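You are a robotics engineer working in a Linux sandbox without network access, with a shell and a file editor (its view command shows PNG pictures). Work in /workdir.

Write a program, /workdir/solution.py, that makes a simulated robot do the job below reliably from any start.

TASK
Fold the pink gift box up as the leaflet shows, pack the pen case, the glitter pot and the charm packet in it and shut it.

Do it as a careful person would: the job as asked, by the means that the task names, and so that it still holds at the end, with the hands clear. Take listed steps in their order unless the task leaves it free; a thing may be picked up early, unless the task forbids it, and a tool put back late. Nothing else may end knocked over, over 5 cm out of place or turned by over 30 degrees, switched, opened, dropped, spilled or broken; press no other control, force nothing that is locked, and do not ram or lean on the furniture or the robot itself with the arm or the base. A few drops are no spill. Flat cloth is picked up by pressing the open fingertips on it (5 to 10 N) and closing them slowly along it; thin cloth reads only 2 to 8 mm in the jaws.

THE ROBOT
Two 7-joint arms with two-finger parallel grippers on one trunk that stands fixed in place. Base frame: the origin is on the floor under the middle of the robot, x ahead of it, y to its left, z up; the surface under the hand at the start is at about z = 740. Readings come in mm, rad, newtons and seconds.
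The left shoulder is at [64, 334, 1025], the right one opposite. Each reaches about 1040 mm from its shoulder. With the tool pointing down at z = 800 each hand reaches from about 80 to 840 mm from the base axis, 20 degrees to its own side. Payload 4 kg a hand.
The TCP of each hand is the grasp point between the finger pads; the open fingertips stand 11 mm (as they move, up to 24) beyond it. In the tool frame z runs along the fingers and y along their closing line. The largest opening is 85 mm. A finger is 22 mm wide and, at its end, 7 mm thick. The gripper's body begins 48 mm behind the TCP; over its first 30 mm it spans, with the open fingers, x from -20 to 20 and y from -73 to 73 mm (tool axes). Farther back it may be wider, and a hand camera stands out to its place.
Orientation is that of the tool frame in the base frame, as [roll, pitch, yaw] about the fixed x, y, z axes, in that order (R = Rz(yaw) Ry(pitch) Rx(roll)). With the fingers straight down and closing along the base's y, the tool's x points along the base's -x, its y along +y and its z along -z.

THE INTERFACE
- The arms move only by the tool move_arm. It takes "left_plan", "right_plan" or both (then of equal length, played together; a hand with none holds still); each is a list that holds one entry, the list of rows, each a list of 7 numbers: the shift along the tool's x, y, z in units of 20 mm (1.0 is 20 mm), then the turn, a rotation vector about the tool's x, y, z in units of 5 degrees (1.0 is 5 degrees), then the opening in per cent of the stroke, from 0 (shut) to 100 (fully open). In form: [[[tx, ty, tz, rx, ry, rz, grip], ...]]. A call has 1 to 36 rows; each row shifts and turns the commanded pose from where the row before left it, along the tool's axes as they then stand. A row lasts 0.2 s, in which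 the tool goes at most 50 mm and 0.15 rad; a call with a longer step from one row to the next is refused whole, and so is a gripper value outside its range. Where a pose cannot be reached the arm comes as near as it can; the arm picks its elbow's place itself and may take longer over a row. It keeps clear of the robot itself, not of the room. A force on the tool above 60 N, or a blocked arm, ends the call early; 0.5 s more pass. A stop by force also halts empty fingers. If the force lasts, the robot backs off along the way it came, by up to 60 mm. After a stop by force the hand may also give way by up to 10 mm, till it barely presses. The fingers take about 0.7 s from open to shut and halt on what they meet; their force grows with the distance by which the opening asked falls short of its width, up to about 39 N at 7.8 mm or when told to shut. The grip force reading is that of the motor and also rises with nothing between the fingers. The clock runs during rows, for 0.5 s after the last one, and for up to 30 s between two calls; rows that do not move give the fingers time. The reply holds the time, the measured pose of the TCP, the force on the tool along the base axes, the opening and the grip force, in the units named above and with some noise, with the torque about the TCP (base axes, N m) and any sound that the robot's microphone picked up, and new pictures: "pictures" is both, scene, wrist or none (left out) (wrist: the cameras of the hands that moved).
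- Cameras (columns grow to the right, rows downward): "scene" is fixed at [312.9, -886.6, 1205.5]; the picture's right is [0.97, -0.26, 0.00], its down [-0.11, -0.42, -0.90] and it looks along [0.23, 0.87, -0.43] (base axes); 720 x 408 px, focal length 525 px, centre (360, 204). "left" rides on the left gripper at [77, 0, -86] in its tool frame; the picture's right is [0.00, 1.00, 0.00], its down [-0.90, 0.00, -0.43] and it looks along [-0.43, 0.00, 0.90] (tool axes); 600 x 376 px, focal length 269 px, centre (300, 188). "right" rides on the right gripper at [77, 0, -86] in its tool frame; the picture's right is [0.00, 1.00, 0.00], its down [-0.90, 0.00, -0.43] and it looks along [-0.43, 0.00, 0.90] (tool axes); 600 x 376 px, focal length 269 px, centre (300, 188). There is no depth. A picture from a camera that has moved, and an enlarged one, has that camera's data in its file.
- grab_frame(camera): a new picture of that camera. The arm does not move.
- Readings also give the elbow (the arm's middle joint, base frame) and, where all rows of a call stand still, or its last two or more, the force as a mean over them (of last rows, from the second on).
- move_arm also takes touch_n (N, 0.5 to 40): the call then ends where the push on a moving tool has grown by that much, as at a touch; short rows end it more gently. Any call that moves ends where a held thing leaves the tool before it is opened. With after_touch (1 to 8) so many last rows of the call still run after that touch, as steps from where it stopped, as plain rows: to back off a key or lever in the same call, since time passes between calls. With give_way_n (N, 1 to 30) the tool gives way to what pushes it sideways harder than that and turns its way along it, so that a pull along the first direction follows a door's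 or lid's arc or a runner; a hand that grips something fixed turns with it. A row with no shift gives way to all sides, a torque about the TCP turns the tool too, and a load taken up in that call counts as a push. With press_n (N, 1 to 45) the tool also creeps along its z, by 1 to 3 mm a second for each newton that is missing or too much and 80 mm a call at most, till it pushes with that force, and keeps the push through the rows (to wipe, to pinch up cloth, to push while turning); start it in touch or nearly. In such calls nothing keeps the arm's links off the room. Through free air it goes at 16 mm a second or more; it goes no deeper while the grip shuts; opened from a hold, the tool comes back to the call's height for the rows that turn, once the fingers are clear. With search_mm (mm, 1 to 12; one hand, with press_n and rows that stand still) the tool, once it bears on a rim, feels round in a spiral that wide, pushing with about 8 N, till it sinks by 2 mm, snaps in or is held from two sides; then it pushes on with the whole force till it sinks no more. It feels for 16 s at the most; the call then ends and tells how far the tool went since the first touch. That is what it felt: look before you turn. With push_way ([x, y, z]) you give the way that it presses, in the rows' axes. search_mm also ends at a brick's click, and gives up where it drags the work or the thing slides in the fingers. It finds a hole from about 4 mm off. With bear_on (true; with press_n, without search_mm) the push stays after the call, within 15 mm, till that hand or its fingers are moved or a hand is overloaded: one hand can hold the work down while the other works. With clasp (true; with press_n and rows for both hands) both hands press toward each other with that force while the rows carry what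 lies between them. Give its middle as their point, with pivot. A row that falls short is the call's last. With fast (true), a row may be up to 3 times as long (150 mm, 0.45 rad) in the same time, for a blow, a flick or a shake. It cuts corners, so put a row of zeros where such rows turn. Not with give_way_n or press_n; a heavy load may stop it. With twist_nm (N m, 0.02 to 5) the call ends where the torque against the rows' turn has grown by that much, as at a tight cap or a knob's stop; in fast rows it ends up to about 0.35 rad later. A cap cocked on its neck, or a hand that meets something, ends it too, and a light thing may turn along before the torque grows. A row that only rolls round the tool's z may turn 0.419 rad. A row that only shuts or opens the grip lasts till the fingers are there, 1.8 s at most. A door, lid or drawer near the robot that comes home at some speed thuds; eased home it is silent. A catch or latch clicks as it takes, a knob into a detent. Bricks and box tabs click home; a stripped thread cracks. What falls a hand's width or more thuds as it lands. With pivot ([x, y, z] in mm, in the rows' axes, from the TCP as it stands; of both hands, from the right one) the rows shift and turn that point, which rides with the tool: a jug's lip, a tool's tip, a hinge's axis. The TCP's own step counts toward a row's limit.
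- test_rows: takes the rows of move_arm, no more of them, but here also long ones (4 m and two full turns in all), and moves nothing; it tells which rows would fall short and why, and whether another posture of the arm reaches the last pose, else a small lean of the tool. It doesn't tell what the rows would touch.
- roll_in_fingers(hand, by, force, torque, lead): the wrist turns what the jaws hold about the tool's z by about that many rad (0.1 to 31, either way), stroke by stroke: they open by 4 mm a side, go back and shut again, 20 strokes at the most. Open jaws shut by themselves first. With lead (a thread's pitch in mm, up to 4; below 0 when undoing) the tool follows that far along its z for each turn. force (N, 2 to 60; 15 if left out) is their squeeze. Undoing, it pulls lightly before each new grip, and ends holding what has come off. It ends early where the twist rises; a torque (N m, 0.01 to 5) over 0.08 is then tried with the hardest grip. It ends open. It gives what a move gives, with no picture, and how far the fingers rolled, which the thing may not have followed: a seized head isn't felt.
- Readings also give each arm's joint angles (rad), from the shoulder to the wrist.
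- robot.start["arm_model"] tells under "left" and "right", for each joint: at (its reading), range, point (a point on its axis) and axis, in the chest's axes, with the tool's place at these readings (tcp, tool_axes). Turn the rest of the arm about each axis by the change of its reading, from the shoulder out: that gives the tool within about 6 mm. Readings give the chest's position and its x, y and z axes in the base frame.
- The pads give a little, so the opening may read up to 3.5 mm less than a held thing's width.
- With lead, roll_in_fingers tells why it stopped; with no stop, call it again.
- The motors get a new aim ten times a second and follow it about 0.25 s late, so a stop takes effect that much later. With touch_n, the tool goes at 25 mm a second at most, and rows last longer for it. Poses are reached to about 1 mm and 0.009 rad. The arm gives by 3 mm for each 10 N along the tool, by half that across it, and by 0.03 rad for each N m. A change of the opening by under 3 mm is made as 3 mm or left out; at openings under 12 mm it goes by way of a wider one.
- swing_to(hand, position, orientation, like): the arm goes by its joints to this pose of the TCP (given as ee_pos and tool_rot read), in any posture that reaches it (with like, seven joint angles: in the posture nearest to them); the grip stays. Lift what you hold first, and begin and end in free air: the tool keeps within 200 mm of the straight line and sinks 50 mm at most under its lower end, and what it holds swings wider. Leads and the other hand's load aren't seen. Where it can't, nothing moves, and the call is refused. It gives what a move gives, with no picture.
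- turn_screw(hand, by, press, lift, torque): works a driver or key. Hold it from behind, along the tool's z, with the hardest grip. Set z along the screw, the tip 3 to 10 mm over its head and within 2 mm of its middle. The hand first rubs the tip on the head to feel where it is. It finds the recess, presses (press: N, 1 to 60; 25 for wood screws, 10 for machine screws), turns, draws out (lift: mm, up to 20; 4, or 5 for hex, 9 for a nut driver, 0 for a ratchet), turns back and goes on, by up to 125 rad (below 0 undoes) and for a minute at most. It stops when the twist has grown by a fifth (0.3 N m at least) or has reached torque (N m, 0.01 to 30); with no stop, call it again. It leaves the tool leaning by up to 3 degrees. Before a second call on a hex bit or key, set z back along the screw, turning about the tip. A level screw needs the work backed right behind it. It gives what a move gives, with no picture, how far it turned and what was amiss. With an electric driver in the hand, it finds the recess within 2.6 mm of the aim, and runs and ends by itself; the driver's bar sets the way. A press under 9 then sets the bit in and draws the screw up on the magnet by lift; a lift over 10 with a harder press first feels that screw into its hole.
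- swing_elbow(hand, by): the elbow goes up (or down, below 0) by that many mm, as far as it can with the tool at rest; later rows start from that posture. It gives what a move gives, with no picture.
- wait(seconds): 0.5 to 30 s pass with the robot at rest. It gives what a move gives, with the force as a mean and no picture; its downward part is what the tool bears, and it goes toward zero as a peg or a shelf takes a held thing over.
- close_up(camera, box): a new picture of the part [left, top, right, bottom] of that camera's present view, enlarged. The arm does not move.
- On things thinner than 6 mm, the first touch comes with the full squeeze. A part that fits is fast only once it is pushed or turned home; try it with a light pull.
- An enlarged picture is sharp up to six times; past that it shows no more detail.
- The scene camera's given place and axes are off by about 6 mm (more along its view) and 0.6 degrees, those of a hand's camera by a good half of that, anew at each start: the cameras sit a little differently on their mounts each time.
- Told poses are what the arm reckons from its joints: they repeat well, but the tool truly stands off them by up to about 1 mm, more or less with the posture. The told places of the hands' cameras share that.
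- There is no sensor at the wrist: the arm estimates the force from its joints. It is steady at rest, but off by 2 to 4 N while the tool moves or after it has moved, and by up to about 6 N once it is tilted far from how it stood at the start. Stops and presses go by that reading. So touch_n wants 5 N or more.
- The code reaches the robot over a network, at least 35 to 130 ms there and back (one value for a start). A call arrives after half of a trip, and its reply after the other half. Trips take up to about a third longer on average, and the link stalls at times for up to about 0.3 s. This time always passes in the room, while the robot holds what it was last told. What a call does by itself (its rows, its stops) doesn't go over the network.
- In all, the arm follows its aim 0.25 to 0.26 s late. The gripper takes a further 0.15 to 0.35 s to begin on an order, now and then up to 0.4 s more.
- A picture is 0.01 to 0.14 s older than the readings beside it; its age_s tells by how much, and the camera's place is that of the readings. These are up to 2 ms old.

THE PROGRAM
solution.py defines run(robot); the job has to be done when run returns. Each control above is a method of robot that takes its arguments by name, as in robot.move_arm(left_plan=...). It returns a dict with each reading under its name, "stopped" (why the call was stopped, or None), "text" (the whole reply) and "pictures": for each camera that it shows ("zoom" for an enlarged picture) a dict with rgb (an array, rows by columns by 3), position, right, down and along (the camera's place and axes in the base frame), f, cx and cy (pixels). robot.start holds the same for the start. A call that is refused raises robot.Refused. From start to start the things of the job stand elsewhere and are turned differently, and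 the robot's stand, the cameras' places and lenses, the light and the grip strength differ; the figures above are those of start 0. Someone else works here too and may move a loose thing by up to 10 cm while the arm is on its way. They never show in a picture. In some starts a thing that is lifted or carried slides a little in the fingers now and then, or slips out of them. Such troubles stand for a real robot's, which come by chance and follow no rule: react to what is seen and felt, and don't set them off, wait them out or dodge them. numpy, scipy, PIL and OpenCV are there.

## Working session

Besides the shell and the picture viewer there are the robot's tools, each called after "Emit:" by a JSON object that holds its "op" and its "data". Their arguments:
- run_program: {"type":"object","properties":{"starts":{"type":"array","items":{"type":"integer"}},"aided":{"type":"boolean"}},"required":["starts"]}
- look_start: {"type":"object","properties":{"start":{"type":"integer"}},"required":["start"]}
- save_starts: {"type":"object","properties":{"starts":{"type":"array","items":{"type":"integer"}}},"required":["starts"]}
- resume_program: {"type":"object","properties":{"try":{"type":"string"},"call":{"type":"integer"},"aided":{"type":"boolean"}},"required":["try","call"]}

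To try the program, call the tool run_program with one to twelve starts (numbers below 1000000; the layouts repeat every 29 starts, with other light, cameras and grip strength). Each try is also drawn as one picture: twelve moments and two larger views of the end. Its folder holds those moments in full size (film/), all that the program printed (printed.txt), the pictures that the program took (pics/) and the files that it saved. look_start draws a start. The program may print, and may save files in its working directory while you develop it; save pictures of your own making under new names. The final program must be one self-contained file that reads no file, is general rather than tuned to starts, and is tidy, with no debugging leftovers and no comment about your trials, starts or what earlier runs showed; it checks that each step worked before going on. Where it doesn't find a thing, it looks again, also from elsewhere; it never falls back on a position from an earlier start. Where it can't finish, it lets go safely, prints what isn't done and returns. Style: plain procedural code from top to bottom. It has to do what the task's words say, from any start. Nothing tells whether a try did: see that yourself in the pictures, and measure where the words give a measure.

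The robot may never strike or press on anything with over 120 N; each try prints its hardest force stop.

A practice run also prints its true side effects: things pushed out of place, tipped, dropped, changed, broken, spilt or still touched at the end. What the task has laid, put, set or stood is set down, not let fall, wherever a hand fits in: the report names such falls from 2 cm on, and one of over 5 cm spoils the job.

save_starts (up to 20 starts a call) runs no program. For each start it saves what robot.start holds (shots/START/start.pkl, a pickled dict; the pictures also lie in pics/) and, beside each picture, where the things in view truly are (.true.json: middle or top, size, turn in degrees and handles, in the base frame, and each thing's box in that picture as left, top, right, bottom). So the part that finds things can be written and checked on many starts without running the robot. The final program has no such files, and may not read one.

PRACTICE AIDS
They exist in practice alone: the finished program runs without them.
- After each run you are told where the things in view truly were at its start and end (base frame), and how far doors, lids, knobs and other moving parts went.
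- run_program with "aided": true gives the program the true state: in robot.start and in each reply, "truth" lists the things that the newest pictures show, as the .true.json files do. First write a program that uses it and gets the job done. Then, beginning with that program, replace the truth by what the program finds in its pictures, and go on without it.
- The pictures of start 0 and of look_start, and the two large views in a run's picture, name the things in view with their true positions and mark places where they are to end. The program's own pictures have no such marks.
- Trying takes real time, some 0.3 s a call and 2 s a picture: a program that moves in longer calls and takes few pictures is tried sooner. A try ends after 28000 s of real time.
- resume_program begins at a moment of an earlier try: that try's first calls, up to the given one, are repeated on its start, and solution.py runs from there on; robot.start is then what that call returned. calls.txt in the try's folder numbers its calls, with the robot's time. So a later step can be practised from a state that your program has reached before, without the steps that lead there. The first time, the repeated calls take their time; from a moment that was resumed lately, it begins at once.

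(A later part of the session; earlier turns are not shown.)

```bash
cd /workdir; ls runs | tail -30; wc -l src/*.py
```

```text
055_start33
055_start38
055_start5
055_start7
055_start8
056_start11
057_start58
057_start59
057_start60
057_start61
057_start63
057_start64
057_start65
057_start66
057_start68
057_start70
057_start71
057_start72
061_start100
061_start117
061_start122
061_start123
061_start147
061_start154
061_start157
061_start174
061_start188
061_start72
061_start91
061_start99
  132 src/p1.py
  315 src/p2.py
  218 src/p3.py
  616 src/p4.py
   60 src/p5.py
 1341 total
```

```bash
cd /workdir; cat src/p1.py src/p2.py
```

```text
"""Fold the pink gift box, pack the pen case, the glitter pot and the charm packet, and shut it.

Lengths are in mm and angles in degrees. The box frame lies on the table under the middle of the
box's base, with u toward the lid, v to the left and z up. A hand is named by its side, +1 or -1.
A pose is the TCP's position, the tool's axes and the opening of the fingers.
"""
import itertools
import re

import cv2
import numpy as np
from scipy.optimize import least_squares
from scipy.spatial.transform import Rotation

LEFT, RIGHT = 1, -1
BOTH = (LEFT, RIGHT)
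NAME = {LEFT: "left", RIGHT: "right"}
U, V, Z = np.eye(3)
TABLE = 740.0
CARD = 2.8
STROKE = 85.0

robot = None
reading = {}                                    # the robot's latest reply
aim = {}                                        # each hand's commanded pose
mount = {hand: np.zeros(6) for hand in BOTH}    # how far each hand camera sits off its told place
warmth = {}                                     # each camera's colour cast, by its hand
box = {"x": 480.0, "y": 0.0, "yaw": 0.0}        # the box's place and the angle of each crease
doubts = []                                     # the angles to try for creases worked on since the last look
felt = {}                                       # the force on each hand at the last look
home = {}                                       # where the box is to lie for the work in hand
items = {}                                      # the place of each thing to be packed


class Trouble(Exception):
    """A step did not work."""


# ---------------------------------------------------------------- geometry

def sin(angle):
    return np.sin(np.radians(angle))


def cos(angle):
    return np.cos(np.radians(angle))


def unit(vector):
    return vector / np.linalg.norm(vector)


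def turn(axis, angle):
    return Rotation.from_rotvec(np.radians(angle) * axis).as_matrix()


def heading(angle):
    return cos(angle) * U + sin(angle) * V


def place(thing, points):
    """Points given in a thing's own frame, in the base frame."""
    return np.asarray(points, float) @ turn(Z, thing["yaw"]).T + [thing["x"], thing["y"], TABLE]


def local(thing, points):
    """Points given in the base frame, in a thing's own frame."""
    return (np.asarray(points, float) - place(thing, [0, 0, 0])) @ turn(Z, thing["yaw"])


def fingertip_depth(width):
    """How far the fingers' end stands beyond the TCP at that opening."""
    return np.sqrt(57 ** 2 - (width / 2 - 6) ** 2) - 32.7


def strip(start, end, half_width):
    return [(start, -half_width), (end, -half_width), (end, half_width), (start, half_width)]


def prism(outline, height):
    return np.array([(u, v, z) for z in (0.0, height) for u, v in outline])


def cut_panels():
    """Each panel of the blank: its parent, a point of its crease, the way it extends, its outline."""
    panels = {
        "base": (None, (0, 0), U, strip(-76.7, 76.5, 91.6)),
        "front wall": ("base", (-76.7, 0), -U, strip(-76.7, -124.6, 93.0)),
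        "wall top": ("front wall", (-124.6, 0), -U, strip(-124.6, -131.5, 89.0)),
        "inner wall": ("wall top", (-131.5, 0), -U, strip(-131.5, -177.0, 86.0)),
        "back wall": ("base", (76.5, 0), U, strip(76.5, 124.6, 91.5)),
        "lid": ("back wall", (124.6, 0), U, strip(124.6, 267.5, 87.5)),
        "lid flap": ("lid", (267.5, 0), U, [(267.5, -82), (307, -70.5), (307, 70.5), (267.5, 82)]),
    }
    side = [(-73.2, 91.6), (73.2, 91.6), (73.2, 139.6), (-73.2, 139.6)]
    front_ear = [(-73.2, 94), (-132.5, 94), (-132.5, 127), (-113, 137.5), (-73.2, 137.5)]
    back_ear = [(73.2, 95.5), (127.5, 95.5), (127.5, 127.5), (107.5, 137.5), (73.2, 137.5)]
    wing = [(130, 86.7), (137, 102), (147, 111), (175, 127), (245, 127), (260, 86.7)]
    for s, name in NAME.items():
        mirror = np.array([1, s])
        panels[f"{name} side"] = ("base", (0, s * 91.6), s * V, side * mirror)
        panels[f"{name} front ear"] = (f"{name} side", (-73.2, 0), -U, front_ear * mirror)
        panels[f"{name} back ear"] = (f"{name} side", (73.2, 0), U, back_ear * mirror)
        panels[f"{name} lid wing"] = ("lid", (0, s * 86.7), s * V, wing * mirror)
    return panels


PANELS = cut_panels()

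# Each thing to be packed: its colour, and its corners with the width to be gripped along v.
ITEMS = {
    "pen case": ("teal", prism(strip(-77.5, 77.5, 15), 19)),
    "glitter pot": ("purple", prism([(22 * cos(a), 22 * sin(a)) for a in range(0, 360, 30)], 21)),
    "charm packet": ("yellow", prism(strip(-25, 25, 25), 19)),
}

# Where each is to lie in the box, as (u, v).
SPOTS = {"pen case": (44, 0), "glitter pot": (-22, 38), "charm packet": (-22, -33)}


def box_solids(state):
    """The corners of each panel in the box frame, with the creases at the state's angles."""
    frames, solids = {None: (np.eye(3), np.zeros(3))}, []
    for name, (parent, crease_point, way, outline) in PANELS.items():
        axes, shift = frames[parent]
        pivot = np.array([*crease_point, CARD / 2])
        bend = turn(np.cross(way, Z), state.get(name, 0.0))
        frames[name] = (axes @ bend, shift + axes @ (pivot - bend @ pivot))
        solids.append(prism(outline, CARD) @ frames[name][0].T + frames[name][1])
    return solids


# ---------------------------------------------------------------- seeing

def true_colours(rgb):
    """The picture with its grain smoothed, most in the dark, and the tinted black level taken off."""
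    sharp, smooth = (cv2.GaussianBlur(rgb.astype(np.float32), (0, 0), blur) for blur in (0.7, 2.0))
    black = np.float32(np.percentile(smooth, 0.5, axis=(0, 1)))
    dark = (smooth - black).max(axis=2, keepdims=True) < 25
    return np.maximum(np.where(dark, smooth, sharp) - black, 0) * 255 / (255 - black)


def make_view(picture, hand=None):
    """A picture's camera data, and which of its pixels have which of the job's colours.

    Its "evidence" is positive on the thing sought, at first the box, and negative on the ground."""
    view = {
        "hand": hand,
        "mount": mount.get(hand, np.zeros(6)),
        "position": np.array(picture["position"]),
        "axes": np.array([picture["right"], picture["down"], picture["along"]]),
        "f": picture["f"],
        "centre": np.array([picture["cx"], picture["cy"]]) - 0.5,
        "size": picture["rgb"].shape[:2],
    }
    rgb = true_colours(picture["rgb"]) * np.exp(warmth.get(hand, 0.0) * np.float32([-1, 0, 0.42]))
    if hand:
        rgb[silhouette(view, finger_solids(hand)) > 0] = 0
    red, green, blue = cv2.split(rgb)
    r = (red - green) / (red + green + 20)
    b = (blue - green) / (blue + green + 20)
    lit = rgb.max(axis=2) > 28
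    glare, sunlit = green > 222, (green > 130) & (b > -0.11) & (b < -0.05)
    reddest = np.select([glare, sunlit], [-0.018, 0.01], -0.005)
    table = lit & (r > -0.17) & (r < reddest) & (b > -0.28) & (b < 0.02)
    bluish = np.median((b - r)[table]) + 0.08 if table.any() else 0.1
    teal = (r < -0.2) & (b > 0.7 * r) | (green > 100) & (r < -0.04) & (b - r > bluish)
    table &= ~teal
    pink = (r > np.where(lit, 0.018, 0.12)) & (b > -0.05 - 0.3 * r) & (b < 0.6 * r + 0.023)
    return {
        **view,
        "lit": lit,
        "tint": np.dstack([r, b]),
        "colour": rgb - rgb.mean(axis=2, keepdims=True),
        "table": table,
        "pink": pink,
        "evidence": pink.astype(np.float32) - table,
        "teal": teal,
        "purple": (r > 0.015) & (b > np.where(green > 100, 0.05, 0.2)) & (b > 0.9 * r),
        "yellow": lit & (r > reddest) & (b < -0.06 - 0.8 * np.abs(r)),
    }


def colour_cast(view):
    """How much warmer than in plain light the green table looks; below 0 if colder."""
    pixels = project(view, np.array([[(x, y, TABLE) for x in range(340, 660, 8)] for y in range(-450, 351, 8)]))
    redness = sample(view["tint"][..., 0], pixels)[sample(view["lit"], pixels) > 0.9]
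    table = 2.15 * float(np.percentile(redness, 20)) if redness.size else -0.17
    return table - min(max(table, -0.21), -0.13)


def finger_solids(hand):
    """The corners of the hand's finger pads, which mirror the colours around them."""
    position, axes, _ = measured(hand)
    gap = opening(hand)
    pad = prism(strip(-12, 12, 6), 45) + (fingertip_depth(gap) - 45) * Z
    return [position + (pad + side * (gap / 2 + 5) * V) @ axes.T for side in BOTH]


def project(view, points):
    axes = Rotation.from_rotvec(view["mount"][3:], degrees=True).as_matrix() @ view["axes"]
    seen = (points - view["position"]) @ axes.T - view["mount"][:3]
    return view["centre"] + view["f"] * seen[..., :2] / np.maximum(seen[..., 2:], 20.0)


def sample(image, pixels):
    """The image's values at rows of pixel positions; zero outside it."""
    return cv2.remap(image.astype(np.float32), np.float32(pixels), None, cv2.INTER_LINEAR)


def silhouette(view, solids):
    mask = np.zeros(view["size"], np.uint8)
    for solid in solids:
        hull = cv2.convexHull(np.int32(np.round(16 * project(view, solid))))
        cv2.fillConvexPoly(mask, hull, 1, shift=4)
    return mask


def outline_points(view, solids):
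    """Points along the solids' joint outline, as blends of their corners, and the outward normals."""
    corners = project(view, np.vstack(solids))
    blends, normals, first = [], [], 0
    for solid in solids:
        own = corners[first:first + len(solid)]
        hull = first + cv2.convexHull(np.float32(own), returnPoints=False).ravel()
        for i, j in zip(hull, np.roll(hull, -1)):
            edge = corners[j] - corners[i]
            count = min(int(np.linalg.norm(edge) / 3 + 0.5), 100)
            for share in (np.arange(count) + 0.5) / max(count, 1):
                blend = np.zeros(len(corners))
                blend[[i, j]] = 1 - share, share
                blends.append(blend)
                normals.append(unit(np.array([edge[1], -edge[0]])))
        first += len(solid)
    blends, normals = np.reshape(blends, (-1, len(corners))), np.reshape(normals, (-1, 2))
    if len(blends):
        beside = [blends @ corners + offset * normals for offset in (2.5, 5, 8)]
        free = sample(1 - silhouette(view, solids), beside).min(axis=0) > 0.9
        blends, normals = blends[free], normals[free]
    return blends, normals


def match_edges(view, solids, reach):
    """Seek the picture's edge within `reach` pixels of each outline point.

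    Gives the points that found one, their normals, the edges' places along those normals, and
    how many points the picture bears out and contradicts where they lie now."""
    blends, normals = outline_points(view, solids)
    if not len(blends):
        return blends, normals, np.zeros(0), 0, 0
    pixels = blends @ project(view, np.vstack(solids))

    def across(image, offsets):
        return sample(view[image], pixels[:, None] + np.atleast_2d(offsets)[..., None] * normals[:, None])

    offsets = np.arange(-reach - 3, reach + 3.1, 0.5)
    profile = across("evidence", offsets)
    sums = np.cumsum(profile, axis=1)
    inside = (sums[:, 5:-7] + profile[:, :-12] - sums[:, :-12]) / 6
    outside = (sums[:, 12:] - sums[:, 6:-6]) / 6
    offsets = offsets[6:-6]
    strength = np.where((inside > 0.2) & (outside < -0.5), inside - outside - 0.02 * np.abs(offsets), -9)
    found = strength.max(axis=1) > -9
    edges = offsets[strength.argmax(axis=1)]

    # The edge lies where the colour has changed halfway.
    colours = across("colour", edges[:, None] + np.arange(-4.75, 5, 0.5))
    colours -= colours[:, -3:].mean(axis=1, keepdims=True)
    change = colours[:, :3].mean(axis=1, keepdims=True)
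    shares = np.sum(colours * change, axis=2) / (np.sum(change ** 2, axis=2) + 1e-6)
    edges += np.clip(0.5 * np.clip(shares, 0, 1).sum(axis=1) - 5, -2.5, 2.5)

    within, beyond = across("evidence", [-3.5, 3.5]).T
    goes_on = (beyond > 0.6) & (np.abs(np.diff(across("tint", [-3.5, 3.5]), axis=1)).sum(axis=(1, 2)) < 0.04)
    agreed, denied = np.sum((within > 0.2) & (beyond < -0.5)), np.sum((within < -0.5) | goes_on)
    return blends[found], normals[found], ((pixels * normals).sum(axis=1) + edges)[found], agreed, denied


def fit(state, spreads, shape, views, calibrate=False):
    """Adjust the state's entries named in `spreads` till the shape's outline lies on the pictures'.

    With `calibrate`, the hand cameras' mounts are adjusted as well. Gives the new state, the
    views, and each view's counts of outline points borne out and contradicted."""
    def unpack(x):
        trial = {**state, **{key: state[key] + spreads[key] * x[i] for i, key in enumerate(spreads)}}
        mounts = dict(zip(BOTH, x[len(spreads):].reshape(-1, 6) * [3.0, 3.0, 6.0, 0.4, 0.4, 0.4]))
        seen = [{**view, "mount": mounts.get(view["hand"], view["mount"])} for view in views]
        return trial, seen, [place(trial, solid) for solid in shape(trial)]

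    def misfit(x):
        _, seen, solids = unpack(x)
        corners = np.vstack(solids)
        gaps = [((blends @ project(view, corners)) * normals).sum(axis=1) - targets
                for view, (blends, normals, targets, _, _) in zip(seen, matches)]
        return np.concatenate([0.6 * np.arcsinh(np.concatenate(gaps) / 0.7), x])

    x = np.zeros(len(spreads) + 12 * calibrate)
    for reach in (14, 8, 4, 3):
        _, seen, solids = unpack(x)
        matches = [match_edges(view, solids, reach) for view in seen]
        x = least_squares(misfit, x, max_nfev=12).x
    return *unpack(x)[:2], np.array([match[3:] for match in matches])


def scan(state, layers, reach, pitch, turns):
    """The place, on a grid around the state's, at which the layers' points gather the most evidence.

    A layer is a view, a map of it and points in the thing's own frame."""
    steps = np.arange(-reach, reach + 1, pitch)
    shifts = np.array([[(dx, dy, 0.0)] for dx in steps for dy in steps])
    best, best_score = state, -np.inf
    for yaw in state["yaw"] + np.array(turns, float):
        scores = sum(sample(image, project(view, place({**state, "yaw": yaw}, points) + shifts)).mean(axis=1)
                     for view, image, points in layers)
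        if scores.max() > best_score:
            dx, dy, _ = shifts[scores.argmax(), 0]
            best, best_score = {**state, "x": state["x"] + dx, "y": state["y"] + dy, "yaw": yaw}, scores.max()
    return best


def scan_box(views, reach, turns):
    points = np.vstack([mix * solid[:len(solid) // 2] + (1 - mix) * solid.mean(axis=0)
                        for solid in box_solids(box) for mix in (0.4, 0.85)])
    box.update(scan(box, [(view, view["evidence"], points) for view in views], reach, 10, turns))


def scan_creases(views, ranges):
    """Set the named creases to those of their angles at which the box covers the pictures' pink best."""
    def score(angles):
        solids = [place(box, solid) for solid in box_solids({**box, **dict(zip(ranges, angles))})]
        cover = sum(np.sum(view["evidence"][silhouette(view, solids) > 0]) for view in views)
        return cover - 0.5 * sum(abs(angle - box.get(name, 0.0)) for name, angle in zip(ranges, angles))

    box.update(zip(ranges, map(float, max(itertools.product(*ranges.values()), key=score))))


def fit_box(views, calibrate=False):
    """Refine the box's place and its bent creases; tells whether the pictures bear the result out."""
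    spreads = {"x": 20.0, "y": 20.0, "yaw": 10.0, **{name: 3.0 for name in PANELS if box.get(name)}}
    state, views, counts = fit(box, spreads, box_solids, views, calibrate)
    agreed, denied = counts.T
    if agreed.sum() < 50 or np.any(denied > 0.25 * agreed + 10):
        return False
    box.update(state)
    for view in views:
        mount[view["hand"]][:] = view["mount"]
    return True


def locate_box(views):
    """Find the box where it was, or else near by, and the creases in doubt; tells whether that worked."""
    before = dict(box)
    for searches in (0, 2):
        for _ in range(max(searches, 1)):
            if searches:
                scan_box(views, 120, range(-40, 41, 4))
            for ranges in doubts:
                scan_creases(views, ranges)
        if fit_box(views):
            doubts.clear()
            felt.update({hand: force(hand) for hand in BOTH})
            return True
        box.clear()
        box.update(before)
    return False


def item_view(view, colour):
    """The view with evidence for a small thing, which may lie on the table or in the box.

    Labels and glare leave parts of such a thing without its colour, so those count a little."""
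    covered = silhouette(view, [place(box, solid) for solid in box_solids(box)])
    margin = np.ones((9, 9))
    card, redness = view["pink"] & (cv2.dilate(covered, margin) > 0), view["tint"][..., 0]
    if card.any():
        card &= redness > 0.45 * np.median(redness[card])
    ground = card | view["table"] & (cv2.erode(covered, margin) == 0)
    evidence = np.select([view[colour], ground, ~view["lit"]], [1.0, -1.0, -0.55], 0.4)
    rival = np.any([view[other] for other, _ in ITEMS.values() if other != colour], axis=0)
    return {**view, "ground": ground, "rival": rival, "evidence": evidence.astype(np.float32)}


def item_likeness(name, state, views):
    """How well the pictures show a thing of the item's colour and size lying free here; 0 if they don't."""
    colour, corners = ITEMS[name]
    counts = np.zeros(8)
    for view in views:
        inside, near, far = (silhouette(view, [place(state, corners + np.sign(corners) * [grown, grown, 0])]) > 0
                             for grown in (0, 5, 16))
        around = far & ~near
        counts += [np.sum(inside & mask) for mask in (True, view[colour], view["rival"], view["evidence"] > 0)] \
            + [np.sum(around & mask) for mask in (True, view[colour], view["ground"], view["evidence"] < 0)]
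    area, coloured, rival, filled, border, spilt, ground, free = counts
    if coloured > max(0.05 * area, rival, 6 * spilt) and filled > 0.55 * area and min(free, 2 * ground) > 0.65 * border:
        return filled / area + ground / border - 3 * spilt / coloured
    return 0.0


def patches(view, colour, largest):
    """The area and the place on the table of each patch of that colour, up to the largest area."""
    _, _, stats, centres = cv2.connectedComponentsWithStats(view[colour].astype(np.uint8))
    rays = np.c_[(centres - view["centre"]) / view["f"], np.ones(len(centres))] @ view["axes"]
    depths = (TABLE + 15 - view["position"][2]) / np.minimum(rays[:, 2], -0.05)
    areas = stats[:, cv2.CC_STAT_AREA] * (depths / view["f"]) ** 2 / np.maximum(-rays[:, 2], 0.05)
    places = view["position"] + depths[:, None] * rays
    return [(area, x, y) for area, (x, y, _) in zip(areas[1:], places[1:]) if 60 < area < largest]


def spot_item(name, near, reach, views):
    """The item's place within `reach` of a given one, or None if the pictures don't show it."""
    colour, corners = ITEMS[name]
    length, width, height = corners.max(axis=0)
    is_round = len(corners) > 8
    rim = np.array([heading(angle) for angle in range(0, 360, 15)])
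    if not is_round:
        rim /= np.abs(rim).max(axis=1, keepdims=True)
    inside = np.vstack([rim * [length - inset, width - inset, 0] + height * Z for inset in (2.5, 9)])
    around = rim * [length + 9, width + 9, 0] + height / 2 * Z
    views = [item_view(view, colour) for view in views]
    layers = [(view, view["evidence"] - 1.4 * view["rival"], inside) for view in views]
    layers += [(view, view["ground"], around) for view in views]
    turns = [0] if is_round else range(-90, 90, 5) if length > width else range(-45, 45, 9)
    spreads = {"x": 10.0, "y": 10.0} if is_round else {"x": 10.0, "y": 10.0, "yaw": 8.0}
    candidates = [(area, x, y) for view in views for area, x, y in patches(view, colour, 12 * length * width)
                  if np.hypot(x - near["x"], y - near["y"]) < reach]
    best, best_likeness = None, 0.0
    for _, x, y in sorted(candidates, reverse=True)[:8]:
        state = scan({**near, "x": x, "y": y}, layers, length, 4, turns)
        state = fit(state, spreads, lambda _: [corners], views)[0]
        likeness = item_likeness(name, state, views)
        if likeness > best_likeness:
            best, best_likeness = state, likeness
    return best


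def table_edge(views):
    """The x of the table's front edge before the box."""
    ahead = box["x"] - np.arange(100.0, 400.0, 2.0)
    lanes = np.array([[(x, box["y"] + dy, TABLE) for x in ahead] for dy in range(-200, 201, 20)])
    green = np.max([sample(view["table"], project(view, lanes)) for view in views], axis=0) > 0.5
    green = cv2.erode(green.astype(np.uint8), np.ones((1, 5)))
    ends = [ahead[np.flatnonzero(lane)[-1]] - 4 for lane in green if lane.any()]
    if len(ends) < 5:
        raise Trouble("the table's edge is not to be seen")
    return np.median(ends)
```

```bash
cd /workdir; cat src/p3.py src/p5.py
```

```text
# ---------------------------------------------------------------- moving

def tool(camera, way=U, lean=0.0):
    """Tool axes with the fingers down, the camera toward one side and the wrist leaning toward `way`."""
    z = -cos(lean) * Z - sin(lean) * unit(way)
    x = unit(camera - z * (camera @ z))
    return turn(Z, box["yaw"]) @ np.column_stack([x, np.cross(z, x), z])


def outward(hand, lean=0.0):
    """Tool axes with the camera and the wrist on the hand's own side, clear of the other hand."""
    return tool(hand * V, hand * V, lean)


def tip(point, axes, x=0.0, y=0.0, width=0.0):
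    """The pose that brings the place (x, y) of the fingers' end to a point of the box frame."""
    return place(box, point) - axes @ [x, y, fingertip_depth(width)], axes, width


def against(point, way, axes):
    """The pose in which the shut fingertips, going along `way`, have just reached the point."""
    along = np.abs(turn(Z, box["yaw"]) @ way @ axes)
    return tip(np.asarray(point) - way * (11 * along[0] + 7 * along[1]), axes)


def shifted(hand, shift=(0, 0, 0), width=None):
    """The hand's commanded pose, shifted along the box frame's axes."""
    position, axes, opening = aim[hand]
    return position + turn(Z, box["yaw"]) @ shift, axes, opening if width is None else width


def measured(hand):
    axes = Rotation.from_euler("xyz", reading[f"{NAME[hand]}_tool_rot"]).as_matrix()
    return np.array(reading[f"{NAME[hand]}_ee_pos"]), axes, aim[hand][2] if hand in aim else STROKE


def force(hand):
    """The force on the tool along the box frame's axes."""
    return np.array(reading[f"{NAME[hand]}_contact_force"]) @ turn(Z, box["yaw"])


def opening(hand):
    return reading[f"{NAME[hand]}_gripper_width"]


def note(reply):
    clicks = reading.get("clicks", 0) + reply["text"].count("click")
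    reading.update(reply, clicks=clicks)


def stations(hand, poses, step):
    """The poses, one for each row, that take the hand through the given ones in straight lines."""
    path = [aim[hand]]
    for goal, goal_axes, width in poses:
        position, axes, _ = path[-1]
        twist = Rotation.from_matrix(axes.T @ goal_axes).as_rotvec(degrees=True)
        count = int(np.ceil(max(np.linalg.norm(goal - position) / step, np.linalg.norm(twist) / 8, 1)))
        path += [(position + share * (goal - position),
                  axes @ Rotation.from_rotvec(share * twist, degrees=True).as_matrix(), width)
                 for share in np.arange(1, count + 1) / count]
    return path[1:]


def row_to(hand, pose):
    position, axes, _ = aim[hand]
    aim[hand] = pose
    twist = Rotation.from_matrix(axes.T @ pose[1]).as_rotvec(degrees=True)
    return np.r_[axes.T @ (pose[0] - position) / 20, twist / 5, 100 * pose[2] / STROKE].round(6).tolist()


def move_hands(paths, step=40, still=0, **options):
    """Take each hand through its poses, at most `step` a row, and rest for `still` rows.

    Card that merely brushes both fingers passes for a lost grip, so the move goes on after such a stop."""
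    paths = {hand: stations(hand, poses, step) for hand, poses in paths.items()}
    length = max(map(len, paths.values())) + still
    paths = {hand: path + path[-1:] * (length - len(path)) for hand, path in paths.items()}
    for first in range(0, length, 36):
        plans = {f"{NAME[hand]}_plan": [[row_to(hand, pose) for pose in path[first:first + 36]]]
                 for hand, path in paths.items()}
        note(robot.move_arm(**plans, pictures="none", **options))
        if reading["stopped"] or "out of reach" in reading["text"]:
            meant = {hand: paths.get(hand, [aim[hand]] * length) for hand in BOTH}
            aim.update({hand: measured(hand) for hand in BOTH})
            lost = re.search(r"row (\d+).*held thing left", reading["stopped"] or "")
            if not lost:
                raise Trouble(f"a move ended early: {reading['stopped'] or 'out of reach'}")
            done = min(first + int(lost[1]), length - 1)
            return move_hands({hand: path[done:] for hand, path in meant.items()}, step=step, still=2, **options)


def move(hand, poses, **options):
    move_hands({hand: poses}, **options)


def wait(seconds):
    note(robot.wait(seconds=seconds))


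def arm_tool(hand, joints):
    """The TCP's position and the tool's axes at these joint angles."""
    model = robot.start["arm_model"][NAME[hand]]
    position, axes = np.array(model["tcp"]), np.array(model["tool_axes"]).T
    bends = Rotation.from_rotvec(np.array(model["axis"]) * (joints - model["at"])[:, None]).as_matrix()
    for bend, point in zip(bends[::-1], model["point"][::-1]):
        position, axes = point + bend @ (position - point), bend @ axes
    chest = np.array(robot.start["chest axes"]).T
    return robot.start["chest position"] + chest @ position, chest @ axes


def posture(hand, pose):
    """Joint angles for the pose, elbow up and away from the limits, and how badly they serve."""
    low, high = np.array(robot.start["arm_model"][NAME[hand]]["range"]).T

    def misfit(joints):
        position, axes = arm_tool(hand, joints)
        twist = Rotation.from_matrix(axes @ pose[1].T).as_rotvec()
        strain = ((2 * joints - low - high) / (high - low)) ** 6
        return np.r_[(position - pose[0]) / 10, 30 * twist, 0.3 * joints[2], 0.3 * strain]

    best = min((least_squares(misfit, [0.6, 0.4, 0, 1.5, 0, 1.2, roll], bounds=(low, high), max_nfev=40)
                for roll in (-2, 2)), key=lambda result: result.cost)
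    return best.x, best.cost


def rise(hand, height=130):
    """Draw the hand straight up till its fingertips are that high over the table."""
    lift = TABLE + height + 24 - aim[hand][0][2]
    if lift > 5:
        move(hand, [shifted(hand, lift * Z)])


def travel(hand, pose):
    """Swing the empty hand through free air to a pose high over the table."""
    if np.allclose(np.c_[pose[:2]], np.c_[aim[hand][:2]], atol=0.01) and pose[2] == aim[hand][2]:
        return
    rise(hand)
    if abs(pose[2] - aim[hand][2]) > 1:
        move(hand, [shifted(hand, width=pose[2])])
    try:
        note(robot.swing_to(hand=NAME[hand], position=pose[0].tolist(), like=posture(hand, pose)[0].tolist(),
                            orientation=Rotation.from_matrix(pose[1]).as_euler("xyz").tolist()))
    except robot.Refused as refusal:
        raise Trouble(f"the {NAME[hand]} arm has no way there: {refusal}")
    aim[hand] = pose
    if reading["stopped"]:
        aim.update({hand: measured(hand) for hand in BOTH})
        raise Trouble(f"a swing ended early: {reading['stopped']}")


def take_views(hands):
    return [make_view(robot.grab_frame(camera=NAME[hand])["pictures"][NAME[hand]], hand) for hand in hands]


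def go_to_look(hands, u, aside=110):
    """Bring the hands high over their own sides of the box, their cameras on the place u along it."""
    square = turn(Z, -box["yaw"])
    for hand in hands:
        rise(hand)
    for hand in sorted(hands, key=lambda hand: hand * (aim[hand][0][1] - box["y"])):
        travel(hand, tip(u * U + square @ [0, hand * aside, 260], square @ outward(hand, 7 + aside / 14)))


def look(hands, u, aside=110):
    """Find the box anew, from other places too if need be. Tells how far it lies from where it was."""
    before = dict(box)
    for further in (0, -70, 70):
        go_to_look(hands, u + further, aside)
        if locate_box(take_views(hands)):
            return np.linalg.norm(local(before, place(box, [100, 0, 0])) - [100, 0, 0])
    raise Trouble("the box is not to be made out")


def look_at_held(hand, u):
    if look([hand], u) > 15:
        raise Trouble("the box has been moved")


def come_down(hand, above, pose):
    """Bring the working hand gently to the held box, which must not have been pushed since the last look."""
    move(hand, [above])
    move(hand, [pose], still=2, touch_n=10)
    if np.linalg.norm((force(-hand) - felt[-hand])[:2]) > 8:
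        raise Trouble("the box has been pushed")


def hold(hand, point, axes, push, u):
    """Press the shut fingertips on a point of the box with that force, then look with the other hand."""
    point = np.array(point, float)
    travel(hand, against(point * [1, 1, 0] + 130 * Z, -Z, axes))
    move(hand, [against(point + 6 * Z, -Z, axes)], still=2, touch_n=10)
    rest = force(hand)
    move(hand, [against(point - 9 * Z, -Z, axes)], step=3, still=2)
    for share in (0.7, 1.0, 1.0):
        correction = 0.5 * (force(hand) - rest - share * push * Z)
        move(hand, [shifted(hand, np.clip(correction, -10, 10))], step=4, still=2)
    look_at_held(-hand, u)


def ease_off(hand):
    """Take a holding hand's force off along the way it was put on."""
    move(hand, [(measured(hand)[0] + 6 * Z, *aim[hand][1:])], step=8)


def let_go(hand):
    """Open fingers that hold something, take the hand's force off and lift the hand."""
    if opening(hand) > aim[hand][2] + 1:
        move(hand, [shifted(hand, width=min(opening(hand) + 15, STROKE))], still=4)
    ease_off(hand)
    rise(hand)


def finish_holding(hand, u):
    """Take the working hand away, then the one that holds the box, and look at the result."""
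    go_to_look([hand], u)
    let_go(-hand)
    look(BOTH, u)

# ---------------------------------------------------------------- the job

def attempt(what, step, *arguments):
    """Do a step, and do it again from a fresh look until its own check passes."""
    for slack in (2.5, 1, 1, 1, 1):
        try:
            if step is not bring_home:
                bring_home(slack)
            if step(*arguments):
                return
            print(f"{what}: not right yet")
        except Trouble as trouble:
            print(f"{what}: {trouble}")
            clear_hands()
            look_round()
    raise Trouble(f"could not {what}")


def clear_hands():
    """Let go with both hands and lift them, as far as that can be done."""
    for hand in BOTH:
        try:
            let_go(hand)
            rise(hand, 200)
        except Trouble as trouble:
            print(f"the {NAME[hand]} hand could not be lifted clear: {trouble}")


def run(the_robot):
    global robot
    robot = the_robot
    note(robot.start)
    aim.update({hand: measured(hand) for hand in BOTH})
    try:
        views = survey()
        edge = table_edge(views)
        for name in ITEMS:
            find_item(name, views[2:])
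        farthest = place(box, np.vstack(box_solids(box)))[:, 0].max()
        home.update(x=max(min(445, farthest - 310), edge + 195), y=clear_lane(box["y"]), yaw=0.0)
        attempt("set the blank square", bring_home)
        for hand in (RIGHT, LEFT):
            attempt(f"stand the {NAME[hand]} side up", fold_side, hand)
        for hand in (RIGHT, LEFT):
            attempt(f"turn the {NAME[hand]} ears in", fold_ears, hand)
        attempt("fold the front wall", fold_front)
        home.update(x=max(min(415, farthest - 340), edge + 80))
        attempt("draw the box nearer", bring_home)
        hand = near_hand()
        attempt("crease one wing of the lid", fold_lid_panels, -hand, False)
        attempt("crease the other wing and the flap", fold_lid_panels, hand, True)
        attempt("lift the lid", lift_lid)
        attempt("stand the back wall up", stand_back_wall)
        for name in ITEMS:
            attempt(f"pack the {name}", pack, name)
        attempt("set the box square", bring_home)
        attempt("shut the lid", shut_lid)
    except Trouble as trouble:
        print(f"Not done: {trouble}")
        clear_hands()
```

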